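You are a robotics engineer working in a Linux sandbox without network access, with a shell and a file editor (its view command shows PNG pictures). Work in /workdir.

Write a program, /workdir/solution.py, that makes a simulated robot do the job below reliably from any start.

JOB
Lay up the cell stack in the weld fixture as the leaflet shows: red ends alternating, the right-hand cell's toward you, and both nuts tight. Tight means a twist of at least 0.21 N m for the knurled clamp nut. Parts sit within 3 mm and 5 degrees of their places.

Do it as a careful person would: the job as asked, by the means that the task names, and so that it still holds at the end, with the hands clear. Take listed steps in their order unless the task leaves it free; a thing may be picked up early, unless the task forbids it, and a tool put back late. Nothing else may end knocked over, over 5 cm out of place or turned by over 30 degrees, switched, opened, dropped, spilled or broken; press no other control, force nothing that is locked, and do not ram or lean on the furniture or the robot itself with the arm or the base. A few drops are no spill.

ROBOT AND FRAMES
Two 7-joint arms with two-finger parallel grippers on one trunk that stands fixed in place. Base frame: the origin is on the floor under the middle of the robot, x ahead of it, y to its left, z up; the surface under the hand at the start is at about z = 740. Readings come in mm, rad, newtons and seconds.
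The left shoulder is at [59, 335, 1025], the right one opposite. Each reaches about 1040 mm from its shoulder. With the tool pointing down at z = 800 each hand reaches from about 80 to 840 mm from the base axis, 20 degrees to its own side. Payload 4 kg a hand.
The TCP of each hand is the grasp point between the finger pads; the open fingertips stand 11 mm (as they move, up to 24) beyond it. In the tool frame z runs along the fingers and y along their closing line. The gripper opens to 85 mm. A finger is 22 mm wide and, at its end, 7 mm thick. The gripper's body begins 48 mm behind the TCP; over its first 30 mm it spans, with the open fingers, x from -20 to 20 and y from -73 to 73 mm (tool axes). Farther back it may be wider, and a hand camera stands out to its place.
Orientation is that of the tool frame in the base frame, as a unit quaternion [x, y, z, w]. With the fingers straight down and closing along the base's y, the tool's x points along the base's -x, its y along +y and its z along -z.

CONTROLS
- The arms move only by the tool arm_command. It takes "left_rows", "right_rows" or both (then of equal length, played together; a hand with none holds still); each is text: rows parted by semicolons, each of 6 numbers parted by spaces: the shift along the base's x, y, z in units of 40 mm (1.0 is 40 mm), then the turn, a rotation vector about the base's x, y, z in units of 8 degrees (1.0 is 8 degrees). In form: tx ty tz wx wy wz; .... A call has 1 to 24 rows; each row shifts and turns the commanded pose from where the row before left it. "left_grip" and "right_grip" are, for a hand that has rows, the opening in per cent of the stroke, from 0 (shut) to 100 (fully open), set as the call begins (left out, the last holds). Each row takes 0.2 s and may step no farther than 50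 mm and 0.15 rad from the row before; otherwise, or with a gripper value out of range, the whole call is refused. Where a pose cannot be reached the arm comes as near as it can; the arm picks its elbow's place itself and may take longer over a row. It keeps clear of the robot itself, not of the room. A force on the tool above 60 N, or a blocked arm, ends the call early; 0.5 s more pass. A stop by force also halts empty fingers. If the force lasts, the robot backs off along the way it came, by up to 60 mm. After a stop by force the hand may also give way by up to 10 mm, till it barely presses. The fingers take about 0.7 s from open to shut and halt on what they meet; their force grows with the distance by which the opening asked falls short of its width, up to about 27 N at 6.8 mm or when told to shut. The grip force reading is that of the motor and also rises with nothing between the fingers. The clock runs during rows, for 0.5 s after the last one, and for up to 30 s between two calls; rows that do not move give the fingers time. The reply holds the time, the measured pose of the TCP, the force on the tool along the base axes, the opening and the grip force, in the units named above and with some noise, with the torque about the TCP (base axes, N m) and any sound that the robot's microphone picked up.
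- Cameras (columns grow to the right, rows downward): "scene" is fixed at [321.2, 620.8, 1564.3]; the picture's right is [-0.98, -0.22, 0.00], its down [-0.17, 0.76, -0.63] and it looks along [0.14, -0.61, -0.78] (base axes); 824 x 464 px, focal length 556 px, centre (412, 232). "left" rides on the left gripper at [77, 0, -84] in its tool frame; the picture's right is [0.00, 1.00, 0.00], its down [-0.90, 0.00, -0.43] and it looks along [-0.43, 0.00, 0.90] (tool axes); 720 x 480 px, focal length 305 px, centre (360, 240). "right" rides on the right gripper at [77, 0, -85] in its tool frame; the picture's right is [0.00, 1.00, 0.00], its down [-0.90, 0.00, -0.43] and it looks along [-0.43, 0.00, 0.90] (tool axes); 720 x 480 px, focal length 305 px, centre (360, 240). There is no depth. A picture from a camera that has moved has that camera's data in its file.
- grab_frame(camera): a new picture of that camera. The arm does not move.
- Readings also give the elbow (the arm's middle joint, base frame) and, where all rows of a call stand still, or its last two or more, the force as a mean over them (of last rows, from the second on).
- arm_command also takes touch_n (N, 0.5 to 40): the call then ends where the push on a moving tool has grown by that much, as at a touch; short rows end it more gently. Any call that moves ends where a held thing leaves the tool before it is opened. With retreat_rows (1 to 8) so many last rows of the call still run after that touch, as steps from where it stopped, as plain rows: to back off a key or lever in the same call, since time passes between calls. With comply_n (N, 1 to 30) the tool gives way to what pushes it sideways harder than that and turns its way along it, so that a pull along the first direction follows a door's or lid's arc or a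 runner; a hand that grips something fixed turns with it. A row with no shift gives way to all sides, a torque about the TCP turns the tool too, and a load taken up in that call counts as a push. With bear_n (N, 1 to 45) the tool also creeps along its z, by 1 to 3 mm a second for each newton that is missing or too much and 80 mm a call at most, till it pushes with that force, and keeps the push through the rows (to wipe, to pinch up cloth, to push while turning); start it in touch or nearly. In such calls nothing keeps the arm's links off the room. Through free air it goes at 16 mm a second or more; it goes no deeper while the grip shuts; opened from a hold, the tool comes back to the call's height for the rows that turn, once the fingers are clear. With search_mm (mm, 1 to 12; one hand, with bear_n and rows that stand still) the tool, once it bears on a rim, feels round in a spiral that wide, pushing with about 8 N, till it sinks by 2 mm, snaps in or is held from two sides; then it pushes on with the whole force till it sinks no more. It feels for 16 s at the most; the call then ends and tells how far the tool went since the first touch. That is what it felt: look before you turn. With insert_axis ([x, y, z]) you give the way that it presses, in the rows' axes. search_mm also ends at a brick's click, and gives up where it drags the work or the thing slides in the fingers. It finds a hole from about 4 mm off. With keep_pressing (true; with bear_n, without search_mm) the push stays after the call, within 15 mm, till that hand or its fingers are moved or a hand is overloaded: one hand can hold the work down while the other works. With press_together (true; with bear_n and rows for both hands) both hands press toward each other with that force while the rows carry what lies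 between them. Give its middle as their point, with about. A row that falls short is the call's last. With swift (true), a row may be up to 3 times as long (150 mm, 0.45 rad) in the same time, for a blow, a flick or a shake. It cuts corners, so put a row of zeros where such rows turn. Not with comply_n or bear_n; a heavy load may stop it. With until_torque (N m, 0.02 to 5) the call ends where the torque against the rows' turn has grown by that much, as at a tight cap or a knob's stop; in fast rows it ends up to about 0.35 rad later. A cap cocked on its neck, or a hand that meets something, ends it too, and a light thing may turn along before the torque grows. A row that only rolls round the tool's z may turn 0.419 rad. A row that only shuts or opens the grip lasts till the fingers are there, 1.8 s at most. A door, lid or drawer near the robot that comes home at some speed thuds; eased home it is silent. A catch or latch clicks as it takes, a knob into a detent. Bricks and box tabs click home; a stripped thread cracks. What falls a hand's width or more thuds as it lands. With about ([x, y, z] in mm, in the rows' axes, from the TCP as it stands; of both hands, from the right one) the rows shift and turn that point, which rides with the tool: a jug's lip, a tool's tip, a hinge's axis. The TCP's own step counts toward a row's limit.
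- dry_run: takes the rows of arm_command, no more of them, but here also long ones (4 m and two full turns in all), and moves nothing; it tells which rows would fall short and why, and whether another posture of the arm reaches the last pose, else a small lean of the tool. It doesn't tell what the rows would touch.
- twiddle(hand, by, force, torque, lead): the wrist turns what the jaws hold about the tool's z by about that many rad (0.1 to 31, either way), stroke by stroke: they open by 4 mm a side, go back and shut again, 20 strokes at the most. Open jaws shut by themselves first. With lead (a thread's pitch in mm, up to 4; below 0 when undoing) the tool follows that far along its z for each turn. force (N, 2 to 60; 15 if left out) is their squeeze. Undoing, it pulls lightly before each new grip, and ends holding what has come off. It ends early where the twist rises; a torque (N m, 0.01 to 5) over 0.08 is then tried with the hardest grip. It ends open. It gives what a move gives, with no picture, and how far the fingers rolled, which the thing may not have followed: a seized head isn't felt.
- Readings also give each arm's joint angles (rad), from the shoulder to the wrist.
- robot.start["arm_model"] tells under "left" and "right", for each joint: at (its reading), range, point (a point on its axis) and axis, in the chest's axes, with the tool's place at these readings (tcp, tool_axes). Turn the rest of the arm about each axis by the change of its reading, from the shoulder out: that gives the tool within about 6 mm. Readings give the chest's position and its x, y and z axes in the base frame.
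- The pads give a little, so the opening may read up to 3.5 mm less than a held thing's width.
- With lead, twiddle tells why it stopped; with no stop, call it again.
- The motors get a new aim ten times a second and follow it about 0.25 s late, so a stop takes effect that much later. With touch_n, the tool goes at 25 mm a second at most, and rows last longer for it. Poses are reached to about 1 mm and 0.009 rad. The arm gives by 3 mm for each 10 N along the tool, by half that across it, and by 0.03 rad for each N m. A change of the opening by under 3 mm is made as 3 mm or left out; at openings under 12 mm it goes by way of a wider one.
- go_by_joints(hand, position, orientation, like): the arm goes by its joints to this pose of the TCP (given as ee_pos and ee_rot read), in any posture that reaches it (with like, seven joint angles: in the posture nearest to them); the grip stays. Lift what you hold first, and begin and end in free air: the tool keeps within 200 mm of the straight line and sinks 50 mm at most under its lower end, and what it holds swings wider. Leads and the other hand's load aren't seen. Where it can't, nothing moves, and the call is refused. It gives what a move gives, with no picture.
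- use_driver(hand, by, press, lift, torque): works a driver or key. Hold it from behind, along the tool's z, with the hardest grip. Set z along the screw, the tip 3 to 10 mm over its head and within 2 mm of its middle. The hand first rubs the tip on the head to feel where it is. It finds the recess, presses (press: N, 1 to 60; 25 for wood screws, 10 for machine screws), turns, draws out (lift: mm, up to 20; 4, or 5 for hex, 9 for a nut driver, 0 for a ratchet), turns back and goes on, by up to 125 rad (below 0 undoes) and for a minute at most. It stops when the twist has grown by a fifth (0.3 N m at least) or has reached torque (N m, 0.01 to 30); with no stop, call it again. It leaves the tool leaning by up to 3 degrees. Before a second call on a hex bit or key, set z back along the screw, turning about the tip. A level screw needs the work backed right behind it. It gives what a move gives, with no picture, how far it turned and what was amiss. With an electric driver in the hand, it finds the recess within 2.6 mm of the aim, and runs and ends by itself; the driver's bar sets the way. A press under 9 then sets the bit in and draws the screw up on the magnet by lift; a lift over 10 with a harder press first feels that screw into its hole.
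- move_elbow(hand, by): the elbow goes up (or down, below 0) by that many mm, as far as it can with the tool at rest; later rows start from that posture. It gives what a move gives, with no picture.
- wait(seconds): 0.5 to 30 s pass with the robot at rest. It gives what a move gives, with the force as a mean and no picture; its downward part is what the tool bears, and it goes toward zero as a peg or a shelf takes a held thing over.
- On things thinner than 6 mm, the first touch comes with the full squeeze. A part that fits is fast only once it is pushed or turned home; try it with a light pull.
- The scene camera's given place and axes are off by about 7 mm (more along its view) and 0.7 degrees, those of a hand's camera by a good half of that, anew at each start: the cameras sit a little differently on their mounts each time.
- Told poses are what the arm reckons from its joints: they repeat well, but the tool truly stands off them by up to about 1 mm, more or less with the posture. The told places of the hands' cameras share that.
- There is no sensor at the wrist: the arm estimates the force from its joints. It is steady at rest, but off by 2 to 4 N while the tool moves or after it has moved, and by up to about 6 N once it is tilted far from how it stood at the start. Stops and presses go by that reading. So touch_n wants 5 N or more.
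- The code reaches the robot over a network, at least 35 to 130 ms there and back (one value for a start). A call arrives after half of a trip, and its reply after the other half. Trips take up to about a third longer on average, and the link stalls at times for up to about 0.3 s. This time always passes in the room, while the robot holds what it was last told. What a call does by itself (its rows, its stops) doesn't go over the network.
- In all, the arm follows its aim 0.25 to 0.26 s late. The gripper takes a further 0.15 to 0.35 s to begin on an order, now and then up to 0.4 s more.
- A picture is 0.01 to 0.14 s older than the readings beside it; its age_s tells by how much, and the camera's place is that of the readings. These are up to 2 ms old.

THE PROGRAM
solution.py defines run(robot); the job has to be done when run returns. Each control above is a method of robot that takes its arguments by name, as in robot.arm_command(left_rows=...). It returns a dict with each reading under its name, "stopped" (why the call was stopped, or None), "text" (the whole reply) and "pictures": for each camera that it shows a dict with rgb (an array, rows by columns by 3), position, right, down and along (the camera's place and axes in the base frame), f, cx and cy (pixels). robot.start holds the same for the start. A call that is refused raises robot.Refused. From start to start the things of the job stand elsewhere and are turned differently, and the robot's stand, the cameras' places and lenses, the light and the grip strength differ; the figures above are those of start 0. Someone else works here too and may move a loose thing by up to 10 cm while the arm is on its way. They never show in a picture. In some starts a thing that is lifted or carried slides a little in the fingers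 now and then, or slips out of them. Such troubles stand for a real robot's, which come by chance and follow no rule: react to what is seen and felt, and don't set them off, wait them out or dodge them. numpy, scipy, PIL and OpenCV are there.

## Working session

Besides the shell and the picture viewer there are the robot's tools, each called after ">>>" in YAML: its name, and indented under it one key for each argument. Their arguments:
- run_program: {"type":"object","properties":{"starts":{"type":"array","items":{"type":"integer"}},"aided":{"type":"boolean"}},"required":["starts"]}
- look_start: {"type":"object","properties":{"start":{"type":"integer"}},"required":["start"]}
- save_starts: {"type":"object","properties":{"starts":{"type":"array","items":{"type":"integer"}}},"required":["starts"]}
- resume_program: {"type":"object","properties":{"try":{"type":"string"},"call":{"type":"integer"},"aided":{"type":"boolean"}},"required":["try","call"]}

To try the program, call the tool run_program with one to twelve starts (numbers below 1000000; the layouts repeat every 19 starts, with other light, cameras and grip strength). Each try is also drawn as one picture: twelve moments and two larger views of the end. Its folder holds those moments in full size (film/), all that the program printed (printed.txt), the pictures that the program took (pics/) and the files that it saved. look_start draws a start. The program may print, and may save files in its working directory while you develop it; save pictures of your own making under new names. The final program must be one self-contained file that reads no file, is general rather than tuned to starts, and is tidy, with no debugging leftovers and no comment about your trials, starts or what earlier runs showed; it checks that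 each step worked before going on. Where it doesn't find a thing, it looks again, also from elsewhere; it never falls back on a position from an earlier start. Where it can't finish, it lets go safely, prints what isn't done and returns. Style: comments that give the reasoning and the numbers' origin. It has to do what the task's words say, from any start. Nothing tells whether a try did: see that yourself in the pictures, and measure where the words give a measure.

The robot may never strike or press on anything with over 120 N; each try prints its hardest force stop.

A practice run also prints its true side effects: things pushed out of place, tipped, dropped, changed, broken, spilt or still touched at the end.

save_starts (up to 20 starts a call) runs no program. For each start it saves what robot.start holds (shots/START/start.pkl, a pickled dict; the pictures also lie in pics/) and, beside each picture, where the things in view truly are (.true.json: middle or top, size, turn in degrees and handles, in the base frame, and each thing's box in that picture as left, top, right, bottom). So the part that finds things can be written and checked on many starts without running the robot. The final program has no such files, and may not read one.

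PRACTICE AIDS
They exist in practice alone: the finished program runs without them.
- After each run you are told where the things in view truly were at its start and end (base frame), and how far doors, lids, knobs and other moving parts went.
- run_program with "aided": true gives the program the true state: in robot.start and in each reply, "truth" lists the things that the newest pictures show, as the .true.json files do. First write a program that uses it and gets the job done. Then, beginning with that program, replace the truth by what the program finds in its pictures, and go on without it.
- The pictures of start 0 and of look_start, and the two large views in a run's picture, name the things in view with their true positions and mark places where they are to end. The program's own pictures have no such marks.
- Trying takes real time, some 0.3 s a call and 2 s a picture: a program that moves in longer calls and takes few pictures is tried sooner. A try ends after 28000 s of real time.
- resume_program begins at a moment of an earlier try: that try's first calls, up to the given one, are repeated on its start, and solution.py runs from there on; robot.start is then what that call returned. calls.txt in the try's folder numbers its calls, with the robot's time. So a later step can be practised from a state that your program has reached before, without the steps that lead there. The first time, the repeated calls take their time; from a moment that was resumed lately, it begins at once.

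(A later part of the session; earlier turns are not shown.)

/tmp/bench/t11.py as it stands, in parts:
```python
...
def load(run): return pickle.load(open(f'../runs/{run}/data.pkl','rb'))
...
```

>>> run_program:
  starts: [60,61,62,63,64,66]
  aided: true

```text
start 60: the program ran to its end; ended at 2931 s after 1059 calls; force stops 0; side effects: none; picture: runs/040_start60/film.png
truly, at the start (base frame, mm): prismatic cell middle [653.0, 319.0, 791.0], turned 174.0 degrees; prismatic cell middle [632.0, 184.0, 793.0], turned -90.0 degrees; prismatic cell middle [632.0, 126.0, 793.0], turned -90.0 degrees; prismatic cell middle [632.0, 68.0, 793.0], turned -90.0 degrees; pressure plate middle [642.0, -295.0, 788.0], turned -90.0 degrees; pressure plate middle [642.0, -455.0, 788.0], turned -90.0 degrees; insulating separator middle [642.0, -334.0, 786.0], turned -90.0 degrees; insulating separator middle [642.0, -376.0, 786.0], turned -90.0 degrees; insulating separator middle [642.0, -414.0, 786.0], turned -90.0 degrees; busbar carrier middle [466.0, -401.0, 753.0], turned -89.0 degrees; bridge busbar middle [488.0, 216.0, 750.0], turned 20.0 degrees; bridge busbar middle [406.0, 59.0, 750.0], turned 169.0 degrees; bridge busbar middle [405.0, 129.0, 750.0], turned -77.0 degrees; black pole lug middle [510.0, 81.0, 751.0], turned 120.0 degrees; red pole lug middle [707.0, 10.0, 751.0], turned -170.0 degrees; knurled clamp nut middle [434.0, -60.0, 748.0], turned -125.0 degrees
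truly, at the end (base frame, mm): prismatic cell middle [598.0, -99.0, 801.0], turned 90.0 degrees; prismatic cell middle [597.0, -130.0, 801.0], turned -90.0 degrees; prismatic cell middle [596.0, -69.0, 801.0], turned -90.0 degrees; prismatic cell middle [597.0, -160.0, 801.0], turned 90.0 degrees; pressure plate middle [596.0, -51.0, 796.0], turned -90.0 degrees; pressure plate middle [598.0, -178.0, 796.0], turned -90.0 degrees; insulating separator middle [596.0, -115.0, 794.0], turned -90.0 degrees; insulating separator middle [598.0, -84.0, 794.0], turned -90.0 degrees; insulating separator middle [596.0, -145.0, 794.0], turned -90.0 degrees; busbar carrier middle [597.0, -115.0, 858.0], turned -90.0 degrees; bridge busbar middle [543.0, -115.0, 859.0], turned 90.0 degrees; bridge busbar middle [652.0, -145.0, 859.0], turned 90.0 degrees; bridge busbar middle [653.0, -85.0, 859.0], turned -90.0 degrees; black pole lug middle [542.0, -69.0, 860.0], turned 95.0 degrees; red pole lug middle [541.0, -161.0, 860.0], turned -90.0 degrees; knurled clamp nut middle [597.0, -19.0, 862.0], turned 132.0 degrees
Trouble: the pressure plate slipped out of the fingers
Trouble: the cell 3 from the right does not sit right
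Trouble: the right arm fell short of its aim
Trouble: the cell had to be pushed from where it lay
Trouble: the cell 2 from the right does not sit right
The stack is laid up and both nuts are tight.

start 61: the program ran to its end; ended at 3292 s after 1174 calls; force stops 0; side effects: none; picture: runs/040_start61/film.png
truly, at the start (base frame, mm): prismatic cell middle [648.0, 380.0, 787.0], turned -139.0 degrees; prismatic cell middle [682.0, 184.0, 793.0], turned -90.0 degrees; prismatic cell middle [682.0, 126.0, 793.0], turned -90.0 degrees; prismatic cell middle [682.0, 68.0, 793.0], turned -90.0 degrees; pressure plate middle [692.0, -295.0, 788.0], turned -90.0 degrees; pressure plate middle [692.0, -455.0, 788.0], turned -90.0 degrees; insulating separator middle [692.0, -333.0, 786.0], turned -90.0 degrees; insulating separator middle [692.0, -376.0, 786.0], turned -90.0 degrees; insulating separator middle [692.0, -413.0, 786.0], turned -90.0 degrees; busbar carrier middle [502.0, -409.0, 753.0], turned -85.0 degrees; bridge busbar middle [547.0, 159.0, 750.0], turned -145.0 degrees; bridge busbar middle [524.0, 54.0, 750.0], turned -173.0 degrees; bridge busbar middle [455.0, 164.0, 750.0], turned 122.0 degrees; black pole lug middle [504.0, -24.0, 751.0], turned 51.0 degrees; red pole lug middle [441.0, -48.0, 751.0], turned -123.0 degrees; knurled clamp nut middle [472.0, -123.0, 748.0], turned 51.0 degrees
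truly, at the end (base frame, mm): prismatic cell middle [648.0, -100.0, 801.0], turned 90.0 degrees; prismatic cell middle [647.0, -161.0, 801.0], turned 90.0 degrees; prismatic cell middle [647.0, -131.0, 801.0], turned -90.0 degrees; prismatic cell middle [647.0, -69.0, 801.0], turned -90.0 degrees; pressure plate middle [647.0, -51.0, 796.0], turned 90.0 degrees; pressure plate middle [648.0, -179.0, 796.0], turned -90.0 degrees; insulating separator middle [648.0, -115.0, 794.0], turned -90.0 degrees; insulating separator middle [647.0, -85.0, 794.0], turned -90.0 degrees; insulating separator middle [648.0, -146.0, 794.0], turned -90.0 degrees; busbar carrier middle [646.0, -115.0, 858.0], turned -90.0 degrees; bridge busbar middle [592.0, -115.0, 859.0], turned -90.0 degrees; bridge busbar middle [702.0, -84.0, 859.0], turned -90.0 degrees; bridge busbar middle [702.0, -145.0, 859.0], turned 90.0 degrees; black pole lug middle [230.0, 58.0, 54.0], turned 14.0 degrees; red pole lug middle [592.0, -160.0, 860.0], turned -90.0 degrees; knurled clamp nut middle [647.0, -19.0, 862.0], turned -49.0 degrees
Trouble: the pressure plate slipped out of the fingers
Trouble: the pressure plate slipped out of the fingers
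Trouble: the cell slipped out of the fingers
Trouble: the black pole lug slipped out of the fingers
Trouble: no black pole lug was found
Trouble: no black pole lug was found
Trouble: no black pole lug was found
Giving up: a step could not be finished
Not in place: black lug

start 62: the program ran to its end; ended at 1331 s after 574 calls; force stops 0; side effects: none; picture: runs/040_start62/film.png
truly, at the start (base frame, mm): prismatic cell middle [582.0, 192.0, 793.0], turned -90.0 degrees; prismatic cell middle [582.0, 134.0, 793.0], turned -90.0 degrees; prismatic cell middle [582.0, 76.0, 793.0], turned -90.0 degrees; prismatic cell middle [582.0, 18.0, 793.0], turned -90.0 degrees; pressure plate middle [592.0, -345.0, 788.0], turned -90.0 degrees; pressure plate middle [592.0, -505.0, 788.0], turned -90.0 degrees; insulating separator middle [592.0, -384.0, 786.0], turned -90.0 degrees; insulating separator middle [592.0, -426.0, 786.0], turned -90.0 degrees; insulating separator middle [592.0, -464.0, 786.0], turned -90.0 degrees; busbar carrier middle [392.0, -420.0, 753.0], turned -90.0 degrees; bridge busbar middle [443.0, 142.0, 750.0], turned -132.0 degrees; bridge busbar middle [362.0, -94.0, 750.0], turned -87.0 degrees; bridge busbar middle [437.0, -6.0, 750.0], turned -115.0 degrees; black pole lug middle [371.0, 43.0, 751.0], turned 101.0 degrees; red pole lug middle [708.0, -113.0, 751.0], turned -172.0 degrees; knurled clamp nut middle [358.0, -31.0, 748.0], turned -91.0 degrees
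truly, at the end (base frame, mm): prismatic cell middle [546.0, -120.0, 801.0], turned -90.0 degrees; prismatic cell middle [546.0, -180.0, 801.0], turned -90.0 degrees; prismatic cell middle [547.0, -211.0, 801.0], turned 90.0 degrees; prismatic cell middle [548.0, -149.0, 801.0], turned 90.0 degrees; pressure plate middle [547.0, -101.0, 796.0], turned -90.0 degrees; pressure plate middle [547.0, -228.0, 796.0], turned -90.0 degrees; insulating separator middle [548.0, -165.0, 794.0], turned -90.0 degrees; insulating separator middle [547.0, -135.0, 794.0], turned -90.0 degrees; insulating separator middle [548.0, -196.0, 794.0], turned -90.0 degrees; busbar carrier middle [547.0, -164.0, 858.0], turned -90.0 degrees; bridge busbar middle [492.0, -164.0, 859.0], turned -90.0 degrees; bridge busbar middle [602.0, -134.0, 859.0], turned -90.0 degrees; bridge busbar middle [603.0, -194.0, 859.0], turned -90.0 degrees; black pole lug middle [493.0, -119.0, 860.0], turned 91.0 degrees; red pole lug middle [492.0, -209.0, 860.0], turned -94.0 degrees; knurled clamp nut middle [547.0, -69.0, 862.0], turned -172.0 degrees
Trouble: the clamp nut slipped out of the fingers
The stack is laid up and both nuts are tight.

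start 63: the program ran to its end; ended at 1399 s after 609 calls; force stops 0; side effects: none; picture: runs/040_start63/film.png
truly, at the start (base frame, mm): prismatic cell middle [632.0, 242.0, 793.0], turned -90.0 degrees; prismatic cell middle [632.0, 184.0, 793.0], turned -90.0 degrees; prismatic cell middle [632.0, 126.0, 793.0], turned -90.0 degrees; prismatic cell middle [632.0, 68.0, 793.0], turned -90.0 degrees; pressure plate middle [642.0, -295.0, 788.0], turned -90.0 degrees; pressure plate middle [642.0, -455.0, 788.0], turned -90.0 degrees; insulating separator middle [642.0, -334.0, 786.0], turned -90.0 degrees; insulating separator middle [642.0, -376.0, 786.0], turned -90.0 degrees; insulating separator middle [642.0, -414.0, 786.0], turned -90.0 degrees; busbar carrier middle [453.0, -431.0, 753.0], turned -85.0 degrees; bridge busbar middle [516.0, 317.0, 750.0], turned 21.0 degrees; bridge busbar middle [415.0, 47.0, 750.0], turned 80.0 degrees; bridge busbar middle [425.0, 140.0, 750.0], turned 54.0 degrees; black pole lug middle [489.0, 76.0, 751.0], turned -57.0 degrees; red pole lug middle [406.0, -56.0, 751.0], turned -80.0 degrees; knurled clamp nut middle [376.0, -131.0, 748.0], turned 74.0 degrees
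truly, at the end (base frame, mm): prismatic cell middle [598.0, -69.0, 801.0], turned -90.0 degrees; prismatic cell middle [598.0, -129.0, 801.0], turned -90.0 degrees; prismatic cell middle [597.0, -99.0, 801.0], turned 90.0 degrees; prismatic cell middle [597.0, -161.0, 801.0], turned 90.0 degrees; pressure plate middle [597.0, -51.0, 796.0], turned -90.0 degrees; pressure plate middle [597.0, -178.0, 796.0], turned -90.0 degrees; insulating separator middle [597.0, -114.0, 794.0], turned -90.0 degrees; insulating separator middle [597.0, -84.0, 794.0], turned -90.0 degrees; insulating separator middle [597.0, -145.0, 794.0], turned -90.0 degrees; busbar carrier middle [597.0, -114.0, 858.0], turned -90.0 degrees; bridge busbar middle [542.0, -114.0, 859.0], turned 90.0 degrees; bridge busbar middle [652.0, -84.0, 859.0], turned 90.0 degrees; bridge busbar middle [652.0, -145.0, 859.0], turned 90.0 degrees; black pole lug middle [543.0, -68.0, 860.0], turned -90.0 degrees; red pole lug middle [542.0, -159.0, 860.0], turned -90.0 degrees; knurled clamp nut middle [597.0, -19.0, 862.0], turned -25.0 degrees
Trouble: the bridge busbar slipped out of the fingers
Trouble: the red pole lug slipped out of the fingers
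The stack is laid up and both nuts are tight.

start 64: the program ran to its end; ended at 1701 s after 757 calls; force stops 0; side effects: none; picture: runs/040_start64/film.png
truly, at the start (base frame, mm): prismatic cell middle [780.0, 345.0, 787.0], turned 3.0 degrees; prismatic cell middle [682.0, 234.0, 793.0], turned -90.0 degrees; prismatic cell middle [682.0, 176.0, 793.0], turned -90.0 degrees; prismatic cell middle [682.0, 118.0, 793.0], turned -90.0 degrees; pressure plate middle [692.0, -245.0, 788.0], turned -90.0 degrees; pressure plate middle [692.0, -405.0, 788.0], turned -90.0 degrees; insulating separator middle [692.0, -283.0, 786.0], turned -90.0 degrees; insulating separator middle [692.0, -326.0, 786.0], turned -90.0 degrees; insulating separator middle [692.0, -363.0, 786.0], turned -90.0 degrees; busbar carrier middle [498.0, -336.0, 753.0], turned -87.0 degrees; bridge busbar middle [680.0, 390.0, 750.0], turned -103.0 degrees; bridge busbar middle [447.0, 222.0, 750.0], turned -158.0 degrees; bridge busbar middle [420.0, 48.0, 750.0], turned -71.0 degrees; black pole lug middle [498.0, 296.0, 751.0], turned -75.0 degrees; red pole lug middle [501.0, 121.0, 751.0], turned 79.0 degrees; knurled clamp nut middle [521.0, -4.0, 748.0], turned 167.0 degrees
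truly, at the end (base frame, mm): prismatic cell middle [648.0, -19.0, 801.0], turned -90.0 degrees; prismatic cell middle [647.0, -49.0, 801.0], turned 90.0 degrees; prismatic cell middle [648.0, -111.0, 801.0], turned 90.0 degrees; prismatic cell middle [647.0, -80.0, 801.0], turned -91.0 degrees; pressure plate middle [647.0, -1.0, 796.0], turned -90.0 degrees; pressure plate middle [648.0, -128.0, 796.0], turned -90.0 degrees; insulating separator middle [648.0, -65.0, 794.0], turned -90.0 degrees; insulating separator middle [648.0, -95.0, 794.0], turned -90.0 degrees; insulating separator middle [648.0, -34.0, 794.0], turned -90.0 degrees; busbar carrier middle [647.0, -64.0, 858.0], turned -90.0 degrees; bridge busbar middle [592.0, -64.0, 859.0], turned -90.0 degrees; bridge busbar middle [701.0, -95.0, 859.0], turned 90.0 degrees; bridge busbar middle [703.0, -34.0, 859.0], turned -90.0 degrees; black pole lug middle [592.0, -19.0, 860.0], turned -94.0 degrees; red pole lug middle [591.0, -109.0, 860.0], turned 89.0 degrees; knurled clamp nut middle [647.0, -161.0, 862.0], turned 178.0 degrees
Trouble: the cell slipped out of the fingers
Trouble: the cell slipped out of the fingers
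Trouble: the black pole lug slipped out of the fingers
The stack is laid up and both nuts are tight.

start 66: the program ran to its end; ended at 2184 s after 954 calls; force stops 0; side effects: none; picture: runs/040_start66/film.png
truly, at the start (base frame, mm): prismatic cell middle [664.0, 457.0, 753.0], turned 122.0 degrees; prismatic cell middle [632.0, 284.0, 793.0], turned -90.0 degrees; prismatic cell middle [632.0, 226.0, 793.0], turned -90.0 degrees; prismatic cell middle [675.0, 118.0, 787.0], turned -90.0 degrees; pressure plate middle [642.0, -195.0, 788.0], turned -90.0 degrees; pressure plate middle [642.0, -355.0, 788.0], turned -90.0 degrees; insulating separator middle [642.0, -234.0, 786.0], turned -90.0 degrees; insulating separator middle [642.0, -276.0, 786.0], turned -90.0 degrees; insulating separator middle [642.0, -314.0, 786.0], turned -90.0 degrees; busbar carrier middle [461.0, -317.0, 753.0], turned -93.0 degrees; bridge busbar middle [426.0, 340.0, 750.0], turned -16.0 degrees; bridge busbar middle [420.0, 119.0, 750.0], turned 86.0 degrees; bridge busbar middle [396.0, 4.0, 750.0], turned 94.0 degrees; black pole lug middle [438.0, 214.0, 751.0], turned 68.0 degrees; red pole lug middle [424.0, -150.0, 751.0], turned 91.0 degrees; knurled clamp nut middle [483.0, -58.0, 748.0], turned 60.0 degrees
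truly, at the end (base frame, mm): prismatic cell middle [597.0, 30.0, 801.0], turned -90.0 degrees; prismatic cell middle [598.0, -61.0, 801.0], turned 90.0 degrees; prismatic cell middle [598.0, 0.0, 801.0], turned 90.0 degrees; prismatic cell middle [596.0, -30.0, 801.0], turned -90.0 degrees; pressure plate middle [597.0, 49.0, 796.0], turned -90.0 degrees; pressure plate middle [596.0, -78.0, 796.0], turned -90.0 degrees; busbar carrier middle [597.0, -14.0, 858.0], turned -90.0 degrees; bridge busbar middle [653.0, 15.0, 859.0], turned 90.0 degrees; bridge busbar middle [653.0, -45.0, 859.0], turned 90.0 degrees; knurled clamp nut middle [597.0, -111.0, 862.0], turned 60.0 degrees; knurled clamp nut middle [597.0, 81.0, 862.0], turned -123.0 degrees; hex key middle [622.0, 665.0, 796.0], turned 0.0 degrees; coding peg middle [522.0, 665.0, 765.0], turned -90.0 degrees
Trouble: the cell had to be pushed from where it lay
Trouble: the red pole lug slipped out of the fingers
Trouble: the red lug did not go in
Trouble: the red pole lug slipped out of the fingers
Trouble: the red pole lug slipped out of the fingers
Trouble: the fingers did not shut on the red pole lug as they should
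The stack is laid up and both nuts are tight.
```

```bash
cd /workdir/dev; cat lg2.sh; grep -n "TROUBLE\|STAGE\|RESCUE\|SHOVE" ../runs/040_start61/log.txt | cut -c1-220; echo; grep -n "TROUBLE\|STAGE\|RESCUE\|SHOVE" ../runs/040_start60/log.txt | cut -c1-220;  echo; grep -n "TROUBLE\|STAGE\|RESCUE\|SHOVE" ../runs/040_start66/log.txt | cut -c1-220
```

```text
#!/bin/bash
# lg2.sh RUN from to : filtered log
grep -v "  new\|spot\|  rack\|calibrated\|anchor\|  held\|hover\|inspect\|not allowed\|TRUTH gauge\|in hand" ../runs/$1/log.txt | awk -F'[][ ]' -v a=$2 -v b=$3 '$2>=a && $2<=b' | cut -c1-${4:-220}
67:[137 253s] TROUBLE the pressure plate slipped out of the fingers
70:[147 275s] left plate RESCUE  right cost 4.0 place side [ 32   0  84   0   0 180] w 8 depth 18.0 lean 0 (682.23 -224.60 752.62 | -0.13 -0.13 1.12) -> (647.46 -50.51 754.00 | 0.00 0.00 -179.89)
90:[192 389s] TROUBLE the pressure plate slipped out of the fingers
135:[288 553s] STAGE cell   left cost 1.2 place side [ 0  0 91  0  0  0] w 26 depth 14.0 lean 12 (682.55 185.55 744.99 | -0.02 -0.11 0.11) -> (427.82 -234.34 740.00 | 0.00 0.00 -90.00)
173:[350 674s] TROUBLE the cell slipped out of the fingers
481:[717 1614s] TROUBLE the black pole lug slipped out of the fingers
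521:[967 2484s] TROUBLE no black pole lug was found
528:[1069 2887s] TROUBLE no black pole lug was found
535:[1171 3260s] TROUBLE no black pole lug was found

78:[230 506s] TROUBLE the pressure plate slipped out of the fingers
130:[354 814s] TROUBLE the cell 3 from the right does not sit right
238:[568 1524s] TROUBLE the right arm fell short of its aim
261:[617 1678s] SHOVE cell right 14.6 45 0 [ 687.37 -159.41  863.03   -0.     -0.      0.  ] [ 640.37 -159.41  863.03   -0.     -0.      0.  ]
263:[623 1692s] TROUBLE the cell had to be pushed from where it lay
270:[651 1811s] STAGE cell RESCUE  right cost 4.0 place side [ 0  0 91  0  0  0] w 26 depth 14.0 lean 12 (556.65 -115.17 839.79 | -78.26 0.01 179.91) -> (375.92 -155.61 740.00 | 0.00 0.00 -90.00)
325:[740 2024s] TROUBLE the cell 2 from the right does not sit right
384:[840 2412s] STAGE clamp nut   right cost 1.2 place side [ 0  0 16  0  0  0] w 30 depth 11.5 lean 6 (467.81 -189.98 740.46 | -0.01 -0.06 0.00) -> (415.92 -155.64 740.00 | 0.00 0.00 0.00)

158:[317 594s] SHOVE cell left 4.1 45 0 [760.51 456.92 766.47  -0.   -20.   180.  ] [553.51 456.92 766.47  -0.   -20.   180.  ]
160:[326 654s] TROUBLE the cell had to be pushed from where it lay
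162:[336 676s] STAGE cell RESCUE  left cost 3.5 raise side [ 55   0  94   0   0 -90] w 20 depth 2.2 lean 88 (460.55 403.35 751.27 | 89.21 0.00 167.57) -> (457.79 390.83 738.27 | -0.00 0.00 167.57)
239:[464 1118s] STAGE clamp nut   right cost 2.7 place side [ 0  0 16  0  0  0] w 30 depth 11.5 lean 12 (483.32 -56.95 740.59 | -0.02 -0.04 0.00) -> (417.19 -93.86 740.00 | 0.00 0.00 0.00)
364:[650 1561s] TROUBLE the red pole lug slipped out of the fingers
498:[747 1664s] TROUBLE the red lug did not go in
510:[773 1703s] TROUBLE the red pole lug slipped out of the fingers
513:[794 1805s] STAGE red pole lug RESCUE  left cost 0.2 lift side [  0   0   0   0 180   0] w 21 depth 7.5 lean -54 (429.89 -125.04 752.15 | 180.00 78.00 153.76) -> (417.20 -13.86 752.15 | 180.00 78.00 180.00)
523:[821 1858s] STAGE red pole lug RESCUE  left cost 0.2 lift side [  0   0   0 180   0   0] w 21 depth 7.5 lean -54 (417.23 -15.56 752.15 | -180.00 -78.00 1.82) -> (417.20 -13.86 752.15 | -180.00 -78.00 -90.00)
527:[828 1894s] TROUBLE the red pole lug slipped out of the fingers
529:[839 1917s] STAGE red pole lug RESCUE  left cost 0.2 lift side [  0   0   0 180   0   0] w 21 depth 7.5 lean -54 (396.01 -39.19 752.15 | 180.00 -78.00 0.52) -> (417.20 -13.86 752.15 | -180.00 -78.00 -90.00)
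533:[847 1948s] TROUBLE the fingers did not shut on the red pole lug as they should
535:[858 1971s] STAGE red pole lug RESCUE  left cost 3.5 lift side [  0   0   0 127 127   0] w 24 depth 7.5 lean -42 (396.41 -41.19 750.68 | 98.00 -0.00 92.65) -> (417.20 -13.86 750.68 | 98.00 0.00 0.00)
545:[886 2073s] STAGE red pole lug RESCUE  right cost 8.3 place side [ 0 -2 22  0  0 90] w 16 depth 14.7 lean 52 (415.32 -15.29 750.68 | -98.00 0.00 -179.58) -> (417.19 -33.86 740.00 | 0.00 0.00 180.00)
```

```bash
cd /workdir/dev; cat t76.py; python3 t76.py 040_start61 black | cut -c1-200 | tail -30
```

```text
# truth history of a kind: t76.py RUN name
import sys,pickle,numpy as np
run,name=sys.argv[1:3]
lo,hi=(map(int,sys.argv[3:5]) if len(sys.argv)>3 else (0,99999))
tape=pickle.load(open(f'../runs/{run}/tape.pkl','rb'))
last={}; c=0
for i,(n,kw,r) in enumerate(tape):
    if not isinstance(r,dict): continue
    c+= i>0
    t=r.get('truth')
    if not t: continue
    for th in (t['things'] if isinstance(t,dict) else t):
        if name in th['name']:
            cur=(np.array(th['centre']),th['tilt'],th['yaw'])
            ok=[v for v in last.get(th['name'],[]) if np.linalg.norm(v[0]-cur[0])<1.1 and abs(v[1]-cur[1])<2]
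            if not ok:
                if lo<=c<=hi: print(c,th['name'],np.round(cur[0],1),cur[1],cur[2])
                last[th['name']]=(last.get(th['name'],[])+[cur])[-5:]
0 black pole lug [504. -24. 751.] 0 51.0
715 black pole lug [505. -24. 781.] 0 51.0
716 black pole lug [504. -23. 902.] 0 51.0
717 black pole lug [ 290. -241.  283.] 117 -163.0
718 black pole lug [200.  62.  55.] 95 -7.0
719 black pole lug [202.  62.  55.] 95 -5.0
721 black pole lug [204.  62.  55.] 95 -4.0
723 black pole lug [207.  61.  55.] 95 -8.0
725 black pole lug [209.  61.  55.] 95 -1.0
727 black pole lug [229.  58.  54.] 95 2.0
```

```bash
cd /workdir/dev; ./lg2.sh 040_start61 700 730; python3 - <<'E'
import pickle,numpy as np
tape=pickle.load(open('../runs/040_start61/tape.pkl','rb'))
for i in range(708,720):
    n,kw,r=tape[i]
    if n=='arm_command':
        side=[k for k in kw if k.endswith('_rows')][0][:-5]
        rows=np.array([[float(x) for x in row.split()] for row in kw[side+'_rows'].split(';')])
        print(i,n,side,len(rows),np.round(rows.sum(0)*[40,40,40,8,8,8]),{k:v for k,v in kw.items() if 'rows' not in k},r['t'],r[side+'_ee_pos'],r[side+'_width'],r['stopped'])
    else: print(i,n)
E
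cat x_drop.py
```

```text
[705 1596s]   seated [0.73 0.75] 0.75 (-0.09 -0.10 -0.24 | 0.40 -0.24 -0.43) [0.74 0.74]
[706 1596s] black lug   right cost 2.5 place side [ 0  0 22  0  0  0] w 16 depth 14.7 lean 0 (504.49 -22.96 739.80 | -0.12 -0.11 -38.67) -> (592.49 -68.52 848.80 | 0.00 0.00 0.11)
[714 1608s]   gripped 16.1 33.3 [ 1.2 -0.6 -0.4] (-0.93 -0.08 -1.15 | 0.14 -0.32 0.08)
[717 1614s]    !! arm_command stopped in row 6 (right hand): the held thing left the tool; the commanded pose is now the measured one ['heard: thud']
[717 1614s] TROUBLE the black pole lug slipped out of the fingers
[718 1619s]    !! arm_command None ['heard: thud, thud']
[726 1635s]   sighting black pole lug [561.8  -52.41 740.  ] 0.1 (653.49 -188.62 874.85 | -130.15 43.10 0.45) TRUTH [([209.0, 61.0, 55.0], 95, -6.0)]
708 grab_frame
709 arm_command right 2 [-20.  16.   1.  -0.   0.  -1.] {'right_grip': 34.705882352941174} 1602.2 [504.3, -23.9, 902.2] 29.1 None
710 arm_command right 6 [   0.    0. -107.    0.    0.    0.] {} 1604.0 [504.3, -23.7, 794.4] 29.1 None
711 grab_frame
712 arm_command right 2 [ 0. -0. -3. -0. -0. -0.] {} 1605.1 [505.2, -24.9, 792.8] 29.1 None
713 arm_command right 7 [  0.  -0. -20.   0.   0.   0.] {'touch_n': 7.0} 1607.1 [505.2, -24.6, 773.1] 29.1 None
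714 arm_command right 1 [0. 0. 0. 0. 0. 0.] {'right_grip': 0.0} 1608.4 [505.3, -24.6, 773.1] 16.1 None
715 arm_command right 5 [ 0.  0. 30.  0.  0.  0.] {} 1610.0 [505.8, -24.3, 803.4] 16.1 None
716 arm_command right 7 [  0.   0. 121.   0.   0.   0.] {} 1611.9 [504.8, -24.1, 924.5] 16.1 None
717 arm_command right 8 [ 88. -46.  -0.   0.  -0.  39.] {} 1613.5 [562.4, -53.7, 923.2] 0.0 stopped in row 6 (right hand): the held thing left the tool; the commanded pose is now the measured one
718 arm_command right 24 [  -3.  -23.   17.    7.    8. -149.] {'right_grip': 100.0} 1618.9 [559.3, -77.3, 939.8] 84.9 None
719 arm_command right 18 [  -2.  -17.   12.    6.   16. -110.] {'right_grip': 100.0} 1623.0 [558.6, -95.2, 952.7] 84.9 None
# dev only: lets things fall on purpose, to practise the recovery
DROP = dict(kinds={'separator': 1, 'pressure plate': 1, 'cell': 1, 'clamp nut': 1, 'black pole lug': 1}, steps=9, seed=4, left=None, rng=None)
MOST_TROUBLES = 8
_follow, _lift, _jinit = Hand.follow, Job.lift, Job.__init__
def _jinit2(job, robot):
    _jinit(job, robot); job.steps = job.steps[:DROP['steps']]
    DROP['rng'] = np.random.default_rng(int(abs(robot.start['right_ee_pos'][0] * 1000 + robot.start['left_ee_pos'][1] * 10)) + DROP['seed'])
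Job.__init__ = _jinit2
def _lift2(job, move):
    DROP['left'] = None
    if not move.rescue and DROP['kinds'].get(move.thing.kind.name, 0) > 0 and not getattr(move.thing, 'again', 0):
        DROP['kinds'][move.thing.kind.name] -= 1; DROP['left'] = int(DROP['rng'].integers(3, 24))
    _lift(job, move)
Job.lift = _lift2
def _follow2(hand, poses, width=None):
    n = DROP['left']
    if hand.load and n is not None:
        if n < len(poses) - 1 or len(poses) > 11:
            n = min(n, len(poses) - 2); DROP['left'] = None; log('INJECT drop', hand.load.kind.name, n, len(poses))
            if n: hand.command(poses[:n + 1])
            hand.command(poses[n:n + 4], hand.width + 12); hand.grip(0)
            log('INJECT did not fall'); return
        DROP['left'] -= len(poses) - 1
    _follow(hand, poses, width)
Hand.follow = _follow2
```

View /workdir/runs/040_start61/film.png

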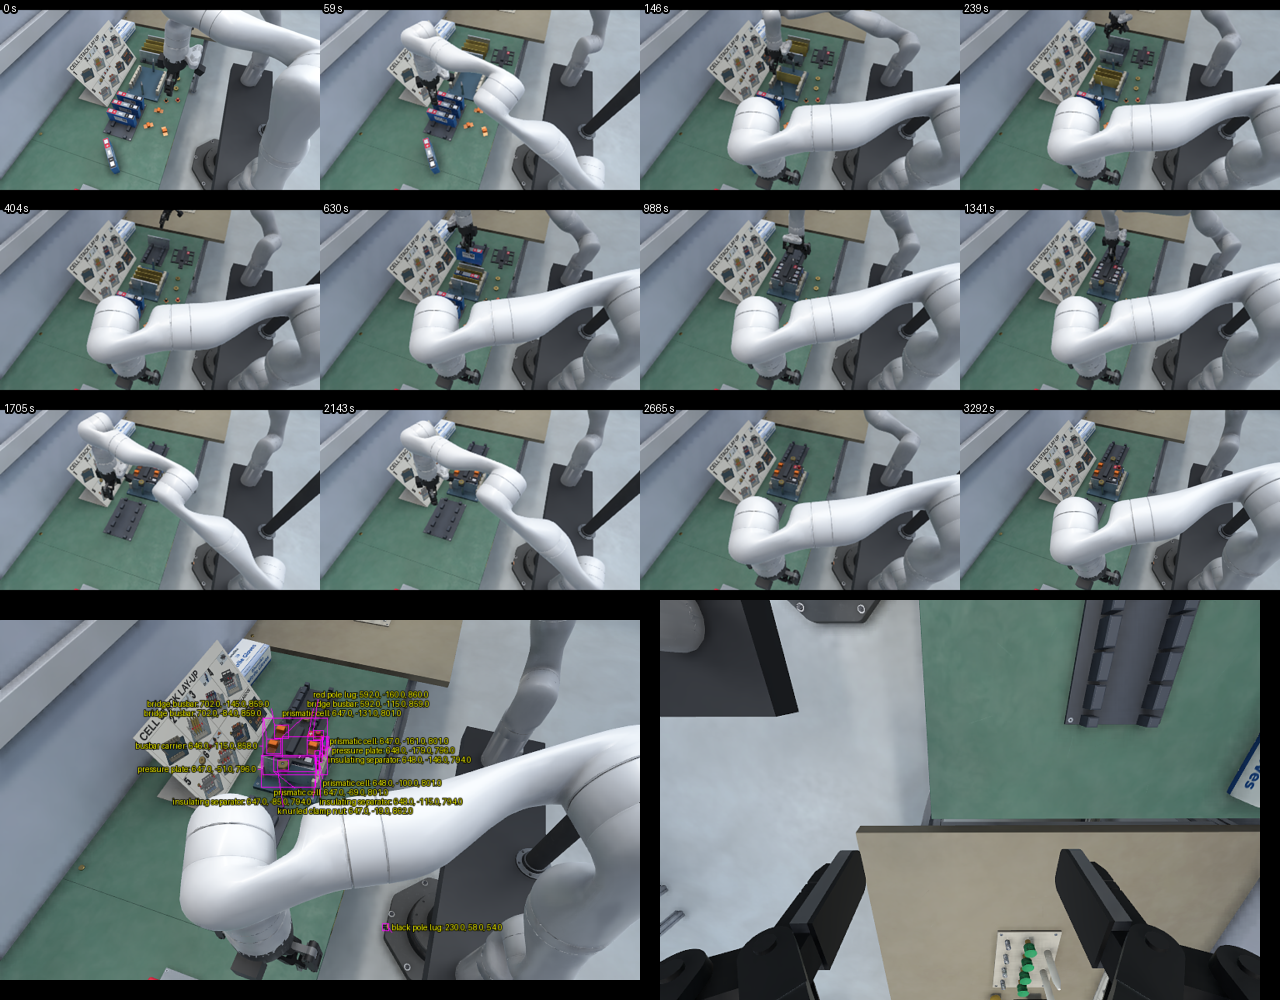

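```bash
cd /workdir/dev; ./lg2.sh 040_start60 225 760 200
```

```text
[228 504s]   gripped 7.9 41.7 [ 0.5 -0.3 -1.2] (0.67 -0.81 -0.71 | 0.20 0.12 -0.07)
[230 506s]    !! arm_command stopped in row 4 (right hand): the held thing left the tool; the commanded pose is now the measured one []
[230 506s] TROUBLE the pressure plate slipped out of the fingers
[239 522s] right plate   right cost 10.8 place side [  0   0  84   0   0 180] w 8 depth 11.5 lean -12 (643.25 -455.51 745.01 | -0.07 0.22 0.40) -> (595.90 -179.18 754.00 | 0.00 0.00 -0.04)
[248 548s]   gripped 7.9 41.7 [-0.5  1.7  1.5] (-0.17 0.54 -0.42 | 0.04 0.16 -0.08)
[260 564s]   fed False short 0 (0.20 -0.24 -1.77 | 0.06 0.06 0.35) [1.2 1.1 1.8]
[267 572s]   seated [0.51 0.52] 0.51 (0.51 -0.16 -2.08 | -0.07 0.18 0.17) [0.51 0.45 0.4  0.44 0.1  0.3  0.31 0.26]
[271 576s]   seated [0.54 0.52] 0.53 (0.94 0.03 -1.97 | -0.07 -0.00 0.18) [0.53 0.47 0.42 0.45 0.28 0.32 0.31 0.26]
[276 586s]   seated [0.5  0.44] 0.47 (0.66 0.48 1.50 | -0.35 -0.92 0.17) [0.47 0.45 0.44 0.42 0.19 0.3  0.31 0.17]
[281 595s]   seated [0.7  0.63] 0.67 (-0.23 -0.27 -1.00 | -0.13 0.04 0.30) [0.66 0.65 0.62 0.42 0.38 0.19 0.16 0.12]
[285 600s]   seated [0.7  0.68] 0.69 (0.60 -0.15 -0.73 | -0.08 -0.12 -0.23) [0.69 0.69 0.49 0.4  0.38 0.28 0.16 0.12]
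[289 604s]   seated [0.69 0.69] 0.69 (-0.41 -0.47 -1.11 | -0.06 0.13 -0.02) [0.69 0.67 0.47 0.44 0.42 0.17 0.18 0.13]
[291 616s] cell 3 from the right   left cost 3.0 place side [  0   0  91   0   0 180] w 26 depth 14.0 lean 12 (652.64 315.25 742.38 | 0.47 -2.98 -96.39) -> (595.96 -100.62 754.00 | 0.00 0.00 179.96)
[293 619s]   FORGET cell (652.64 315.25 742.38 | 0.47 -2.98 -96.39) 0.19 0.53 True
[302 639s]   sighting cell [652.53 317.64 740.  ] 0.37 (652.25 315.20 743.20 | 0.42 -2.96 -96.47) TRUTH (array([0.82, 1.32, 0.36]), 3, 174.0)
[303 639s] cell 3 from the right   left cost 3.0 place side [  0   0  91   0   0 180] w 26 depth 14.0 lean 12 (652.25 315.20 743.20 | 0.42 -2.96 -96.47) -> (595.96 -100.62 754.00 | 0.00 0.00 179.96)
[305 672s]   FORGET cell (652.25 315.20 743.20 | 0.42 -2.96 -96.47) 0.21 0.51 True
[314 693s]   sighting cell [652.19 317.57 740.  ] 0.38 (652.11 315.22 743.24 | 0.33 -2.98 -96.47) TRUTH (array([0.88, 1.3 , 0.32]), 3, 174.0)
[315 693s] cell 3 from the right   left cost 3.0 place side [  0   0  91   0   0 180] w 26 depth 14.0 lean 12 (652.11 315.22 743.24 | 0.33 -2.98 -96.47) -> (595.96 -100.62 754.00 | 0.00 0.00 179.96)
[317 726s]   FORGET cell (652.11 315.22 743.24 | 0.33 -2.98 -96.47) 0.19 0.5 True
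[326 746s]   sighting cell [652.12 317.6  740.  ] 0.38 (652.15 315.07 743.32 | 0.31 -2.98 -96.49) TRUTH (array([0.83, 1.44, 0.24]), 3, 174.0)
[327 746s] cell 3 from the right   left cost 3.0 place side [  0   0  91   0   0 180] w 26 depth 14.0 lean 12 (652.15 315.07 743.32 | 0.31 -2.98 -96.49) -> (595.96 -100.62 754.00 | 0.00 0.00 179.96)
[335 788s]   gripped 26.4 41.3 [-0.9 -0.8  0. ] (-0.28 0.09 -0.18 | 0.30 0.18 -0.26)
[347 806s]   fed False short 4 (-0.08 0.00 3.76 | -0.17 0.08 -0.36) [-1.  -0.6 -8. ]
[354 814s]   seated [0.52 0.57] 0.14 (-0.73 -0.72 -0.96 | -0.30 -0.24 -0.38) [0.53 0.53 0.55 0.45 0.21 0.23 0.19 0.14]
[354 814s] TROUBLE the cell 3 from the right does not sit right
[363 837s]   sighting cell [ 596.88 -100.13  740.  ] 0.19 (588.64 -330.65 784.52 | 91.75 -1.16 90.55) TRUTH [([598.0, -100.0, 801.0], 0, 90.0), ([632.0, 184.0, 793.0], 0, -90.0), ([632.0, 126.0, 793.0
[373 892s]   sighting cell [ 634.12 -330.19  740.  ] 0.16 (581.03 -102.06 834.28 | 3.27 -1.10 -1.61) TRUTH [([598.0, -100.0, 801.0], 0, 90.0), ([632.0, 184.0, 793.0], 0, -90.0), ([632.0, 126.0, 793.0]
[406 990s]   sighting cell [562. -36. 740.] 0.35 (596.25 -101.29 753.33 | 0.58 -0.30 179.46) TRUTH (array([1.5 , 0.81, 0.18]), 0, 90.0)
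[415 1040s]   sighting cell [ 596.49 -100.83  740.  ] 0.16 (587.16 -331.67 785.56 | -96.43 -1.05 -90.82) TRUTH [([598.0, -100.0, 801.0], 0, 90.0), ([632.0, 184.0, 793.0], 0, -90.0), ([632.0, 126.0, 79
[424 1092s]   sighting cell [634.  96. 740.] 0.08 (592.46 88.50 851.11 | 88.86 1.01 89.90) TRUTH [([598.0, -100.0, 801.0], 0, 90.0), ([632.0, 184.0, 793.0], 0, -90.0), ([632.0, 126.0, 793.0], 0, -90.0
[433 1144s]   sighting cell [658. 216. 740.] 0.11 (646.75 79.69 863.18 | 97.28 -2.40 -78.50) TRUTH [([598.0, -100.0, 801.0], 0, 90.0), ([632.0, 184.0, 793.0], 0, -90.0), ([632.0, 126.0, 793.0], 0, -90
[464 1240s]   sighting cell [574. 244. 740.] 0.1 (561.43 164.85 900.30 | -81.18 -39.33 155.47) TRUTH [([598.0, -100.0, 801.0], 0, 90.0), ([632.0, 184.0, 793.0], 0, -90.0), ([632.0, 126.0, 793.0], 0, -
[473 1292s]   sighting cell [638.  96. 740.] 0.07 (591.43 87.72 853.12 | 89.78 1.50 90.31) TRUTH [([598.0, -100.0, 801.0], 0, 90.0), ([632.0, 184.0, 793.0], 0, -90.0), ([632.0, 126.0, 793.0], 0, -90.0
[482 1343s]   sighting cell [554. -36. 740.] 0.35 (596.23 -101.41 753.26 | 0.66 -0.24 179.53) TRUTH (array([1.57, 0.86, 0.24]), 0, 90.0)
[491 1395s]   sighting cell [ 596.42 -100.89  740.  ] 0.17 (587.53 -337.64 794.38 | -111.65 1.23 -89.30) TRUTH [([598.0, -100.0, 801.0], 0, 90.0), ([632.0, 184.0, 793.0], 0, -90.0), ([632.0, 126.0, 79
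[493 1430s] cell 3 from the right   right cost 3.1 place side [ 0  0 91  0  0  0] w 26 depth 14.0 lean 12 (631.03 67.76 745.14 | 0.35 0.04 -0.05) -> (595.96 -100.62 754.00 | 0.00 0.00 179.96)
[501 1443s]   gripped 26.4 40.9 [ 0.4 -0.8  1.1] (-0.47 0.01 -0.44 | 0.09 -0.15 0.11)
[516 1462s]   fed True short 3 (-0.22 -0.05 94.38 | -0.12 -0.04 0.13) [-0.4 -0.1 -5.2]
[516 1462s]   CAUGHT
[524 1480s]   side 0.55
[524 1480s]   witness (-0.00 -0.00 -0.00 | 0.00 0.00 0.00) TRUTH (array([0.26, 1.29, 0.89]), 0, 90.0)
[524 1480s]   TRUTH witness off [-0.26 -1.29  0.88] tilt 0 mine 0.1
[531 1485s]   fed True short 3 (-0.15 -0.17 94.44 | -0.02 0.01 0.27) [ 0.2 -0.6 -7. ]
[531 1485s]   CAUGHT
[539 1491s]   fed True short 3 (0.48 0.02 94.44 | -0.13 -0.09 -0.29) [ 1.7  0.3 -5.9]
[539 1491s]   CAUGHT
[551 1500s]   fed True short 3 (-0.57 -0.55 94.34 | -0.22 0.43 0.11) [-0.6 -0.4 -5.9]
[551 1500s]   CAUGHT
[559 1518s]   side 0.55
[559 1518s]   witness (0.00 -0.00 -0.00 | -0.00 0.00 0.00) TRUTH (array([-0.07,  0.93, -0.01]), 1, 90.0)
[559 1518s]   TRUTH witness off [ 0.07 -0.93  0.  ] tilt 1 mine 0.5
[568 1524s]   SHORT right [ 600.1  -100.45  943.33   -0.25   11.28 -179.94] (-1.37 -0.43 -7.91 | 0.13 0.26 -0.07) [ 11.8   54.37 -28.71  43.09  17.42  95.91 -31.11]
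[568 1524s] TROUBLE the right arm fell short of its aim
[569 1526s]   SHORT right [ 600.3   -99.99  992.98   -0.13   11.02 -179.88] (3.21 0.77 17.53 | -0.61 -0.34 -0.40) [ 13.01  54.32 -28.07  38.62  17.3  100.73 -30.08]
[579 1545s]   sighting cell [ 597.43 -101.36  740.  ] 0.39 (595.55 -114.74 840.62 | -79.06 0.08 179.98) TRUTH (array([1.48, 0.37, 0.37]), 79, 90.0)
[588 1588s]   sighting cell [ 596.67 -100.77  740.  ] 0.34 (596.55 -101.12 753.47 | 0.63 -0.17 179.75) TRUTH (array([1.31, 1.6 , 1.03]), 0, 90.0)
[590 1622s] cell 4 from the right   left cost 1.6 place side [ 0  0 91  0  0  0] w 26 depth 14.0 lean 12 (631.05 125.24 745.01 | -0.03 -0.02 -0.02) -> (595.99 -70.29 754.00 | 0.00 0.00 -0.04)
[598 1634s]   gripped 26.4 41.4 [-0.5  0.2 -0.4] (0.46 -0.17 -0.30 | -0.16 -0.09 -0.31)
[608 1649s]   fed False short 15 (-0.47 0.06 16.02 | -0.09 -0.09 0.07) [-0.5  0.  -7.4]
[615 1656s]   seated [0.65 0.65] 0.31 (-0.56 0.29 -1.00 | 0.07 -0.06 0.23) [0.65 0.65 0.65 0.41 0.24 0.23 0.19 0.16]
[617 1678s] SHOVE cell right 14.6 45 0 [ 687.37 -159.41  863.03   -0.     -0.      0.  ] [ 640.37 -159.41  863.03   -0.     -0.      0.  ]
[621 1689s]   shoved None [ 640.37 -159.41  863.03    0.     -0.      0.  ] [ 2.8 -0.2 -0.9]
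[623 1692s] TROUBLE the cell had to be pushed from where it lay
[632 1714s]   sighting cell [ 596.69 -100.62  740.  ] 0.37 (556.22 -114.56 840.79 | -79.05 -0.14 -179.84) TRUTH (array([0.63, 1.19, 0.18]), 79, 90.0)
[641 1759s]   sighting cell [ 556.36 -159.23  740.  ] 0.39 (556.65 -115.17 839.79 | -78.26 0.01 179.91) TRUTH (array([0.43, 1.68, 0.54]), 79, 90.0)
[650 1811s]   sighting cell [ 596.91 -100.21  740.  ] 0.36 (596.45 -100.49 753.53 | 0.46 -0.28 179.87) TRUTH (array([1.32, 1.11, 0.97]), 0, 90.0)
[651 1811s] STAGE cell RESCUE  right cost 4.0 place side [ 0  0 91  0  0  0] w 26 depth 14.0 lean 12 (556.65 -115.17 839.79 | -78.26 0.01 179.91) -> (375.92 -155.61 740.00 | 0.00 0.00 -90.00)
[657 1853s]   way False (0.08 -0.64 -0.64 | -0.35 0.01 0.13) [ 2.7 -1.1 -0.9]
[658 1855s]   gripped 26.4 41.4 [ 2.6 -1.7 -0.8] (-0.19 0.04 -0.44 | -0.19 0.01 0.12)
[660 1858s]   TRUTH lifted off [-0.53 -1.42 -1.09] tilt 79 mine 78.4
[666 1871s]   set down (0.03 0.52 0.26 | 0.01 0.02 0.26) [ 0.3  1.2 -3.5]
[678 1895s]   sighting cell [ 596.67 -100.12  740.  ] 0.38 (596.46 -100.18 753.37 | 0.09 -0.25 179.91) TRUTH (array([1.33, 1.1 , 0.13]), 0, 90.0)
[678 1895s] ADOPT cell 3 from the right (596.46 -100.18 753.37 | 0.09 -0.25 179.91)
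[682 1922s]   seated [0.62 0.52] 0.57 (-1.78 -0.47 -1.22 | 0.22 0.41 -0.08) [0.57 0.57 0.43 0.32 0.25 0.22 0.19 0.17]
[683 1922s] cell 1 from the right   right cost 2.3 place side [ 0  0 91  0  0  0] w 26 depth 14.0 lean 12 (375.92 -155.61 740.00 | 0.00 0.00 -90.00) -> (595.91 -161.28 754.00 | 0.00 0.00 179.96)
[691 1944s]   gripped 26.4 41.7 [-0.8  0.9 -0.4] (0.85 0.32 -0.09 | -0.40 0.15 -0.16)
[706 1965s]   fed False short 0 (-0.08 0.40 0.79 | 0.35 0.09 0.05) [-0.1  0.6 -1.8]
[713 1974s]   seated [0.65 0.64] 0.65 (0.25 0.28 -0.37 | 0.12 -0.11 -0.28) [0.65 0.64 0.65 0.44 0.2  0.16 0.18 0.17]
[715 1987s] cell 2 from the right   left cost 3.1 place side [ 0  0 91  0  0  0] w 26 depth 14.0 lean 18 (630.75 183.35 745.40 | 0.02 -0.01 0.09) -> (595.94 -130.95 754.00 | 0.00 0.00 -0.04)
[723 1999s]   gripped 26.4 41.4 [ 0.8  1.4 -0.3] (-0.26 -0.06 -0.90 | 0.04 -0.10 -0.18)
[733 2015s]   fed False short 15 (-0.40 0.21 14.10 | 0.10 -0.18 0.33) [-1.2  0.5 -8.4]
[740 2024s]   seated [0.58 0.68] 0.24 (0.54 0.88 -1.22 | 0.43 -0.08 0.42) [0.63 0.63 0.63 0.35 0.27 0.28 0.29 0.28]
[740 2024s] TROUBLE the cell 2 from the right does not sit right
[750 2049s]   sighting cell [ 596.42 -130.41  740.  ] 0.38 (596.01 -131.14 753.54 | -0.22 0.18 0.21) TRUTH (array([ 0.84,  0.95, -0.04]), 0, -90.0)
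[750 2049s] ADOPT cell 2 from the right (596.01 -131.14 753.54 | -0.22 0.18 0.21)
[754 2078s]   seated [0.66 0.62] 0.64 (0.06 -0.66 -0.93 | -0.75 0.10 0.26) [0.64 0.64 0.41 0.35 0.27 0.24 0.23 0.2 ]
[759 2090s]   seated [0.64 0.65] 0.3 (-0.87 0.46 -0.95 | 0.11 0.02 0.21) [0.64 0.65 0.52 0.39 0.24 0.19 0.17 0.16]
```

```bash
cd /workdir/dev; python3 t76.py 040_start60 cell 300 760 | cut -c1-200 | tail -70
```

```text
570 prismatic cell [ 598. -101.  897.] 0 91.0
572 prismatic cell [598. -99. 802.] 0 90.0
572 prismatic cell [ 597. -161.  850.] 79 90.0
599 prismatic cell [633. 126. 823.] 0 -90.0
600 prismatic cell [632. 184. 793.] 0 -90.0
600 prismatic cell [632. 126. 938.] 0 -90.0
601 prismatic cell [597. -70. 937.] 1 -90.0
602 prismatic cell [598. -99. 802.] 0 90.0
602 prismatic cell [597. -70. 905.] 1 -90.0
602 prismatic cell [ 597. -161.  850.] 79 90.0
603 prismatic cell [632. 184. 793.] 0 -90.0
604 prismatic cell [597. -69. 898.] 0 -90.0
606 prismatic cell [597. -69. 894.] 1 -90.0
607 prismatic cell [598. -99. 802.] 0 90.0
608 prismatic cell [596. -69. 818.] 0 -90.0
608 prismatic cell [ 597. -160.  850.] 79 90.0
609 prismatic cell [632. 184. 793.] 0 -90.0
609 prismatic cell [596. -69. 801.] 0 -90.0
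621 prismatic cell [ 558. -160.  850.] 79 90.0
622 prismatic cell [598. -99. 802.] 0 90.0
659 prismatic cell [ 558. -160.  901.] 79 90.0
661 prismatic cell [ 558. -160.  939.] 79 90.0
662 prismatic cell [632. 184. 793.] 0 -90.0
662 prismatic cell [596. -69. 801.] 0 -90.0
662 prismatic cell [ 375. -154.  937.] 1 -180.0
663 prismatic cell [598. -99. 801.] 0 90.0
663 prismatic cell [ 375. -155.  832.] 1 -180.0
665 prismatic cell [ 376. -155.  823.] 1 -180.0
666 prismatic cell [632. 184. 793.] 0 -90.0
666 prismatic cell [596. -69. 801.] 0 -90.0
666 prismatic cell [ 377. -155.  788.] 1 -180.0
667 prismatic cell [598. -99. 801.] 0 90.0
692 prismatic cell [ 377. -155.  817.] 0 -180.0
693 prismatic cell [ 376. -156.  938.] 0 -180.0
694 prismatic cell [632. 184. 793.] 0 -90.0
694 prismatic cell [596. -69. 801.] 0 -90.0
694 prismatic cell [ 598. -160.  932.] 0 90.0
695 prismatic cell [598. -99. 801.] 0 90.0
695 prismatic cell [ 598. -161.  900.] 0 90.0
697 prismatic cell [ 596. -160.  897.] 0 90.0
698 prismatic cell [632. 184. 793.] 0 -90.0
698 prismatic cell [596. -69. 801.] 0 -90.0
698 prismatic cell [ 597. -161.  897.] 0 90.0
699 prismatic cell [598. -99. 801.] 0 90.0
699 prismatic cell [ 596. -161.  894.] 1 90.0
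701 prismatic cell [ 597. -159.  891.] 1 90.0
702 prismatic cell [632. 184. 793.] 0 -90.0
702 prismatic cell [596. -69. 801.] 0 -90.0
703 prismatic cell [ 598. -161.  889.] 1 90.0
704 prismatic cell [598. -99. 801.] 0 90.0
705 prismatic cell [ 597. -160.  803.] 0 90.0
707 prismatic cell [ 597. -160.  801.] 0 90.0
708 prismatic cell [632. 184. 793.] 0 -90.0
708 prismatic cell [596. -69. 801.] 0 -90.0
724 prismatic cell [632. 184. 823.] 0 -90.0
725 prismatic cell [598. -99. 801.] 0 90.0
725 prismatic cell [632. 184. 940.] 0 -90.0
725 prismatic cell [ 597. -160.  801.] 0 90.0
726 prismatic cell [ 597. -131.  939.] 0 -90.0
726 prismatic cell [596. -69. 801.] 0 -90.0
727 prismatic cell [ 597. -130.  906.] 0 -90.0
728 prismatic cell [598. -99. 801.] 0 90.0
729 prismatic cell [ 597. -130.  898.] 0 -90.0
729 prismatic cell [ 597. -160.  801.] 0 90.0
731 prismatic cell [ 597. -130.  895.] 0 -90.0
731 prismatic cell [596. -69. 801.] 0 -90.0
733 prismatic cell [ 596. -130.  817.] 0 -90.0
734 prismatic cell [598. -99. 801.] 0 90.0
734 prismatic cell [ 597. -130.  801.] 0 -90.0
734 prismatic cell [ 597. -160.  801.] 0 90.0
```

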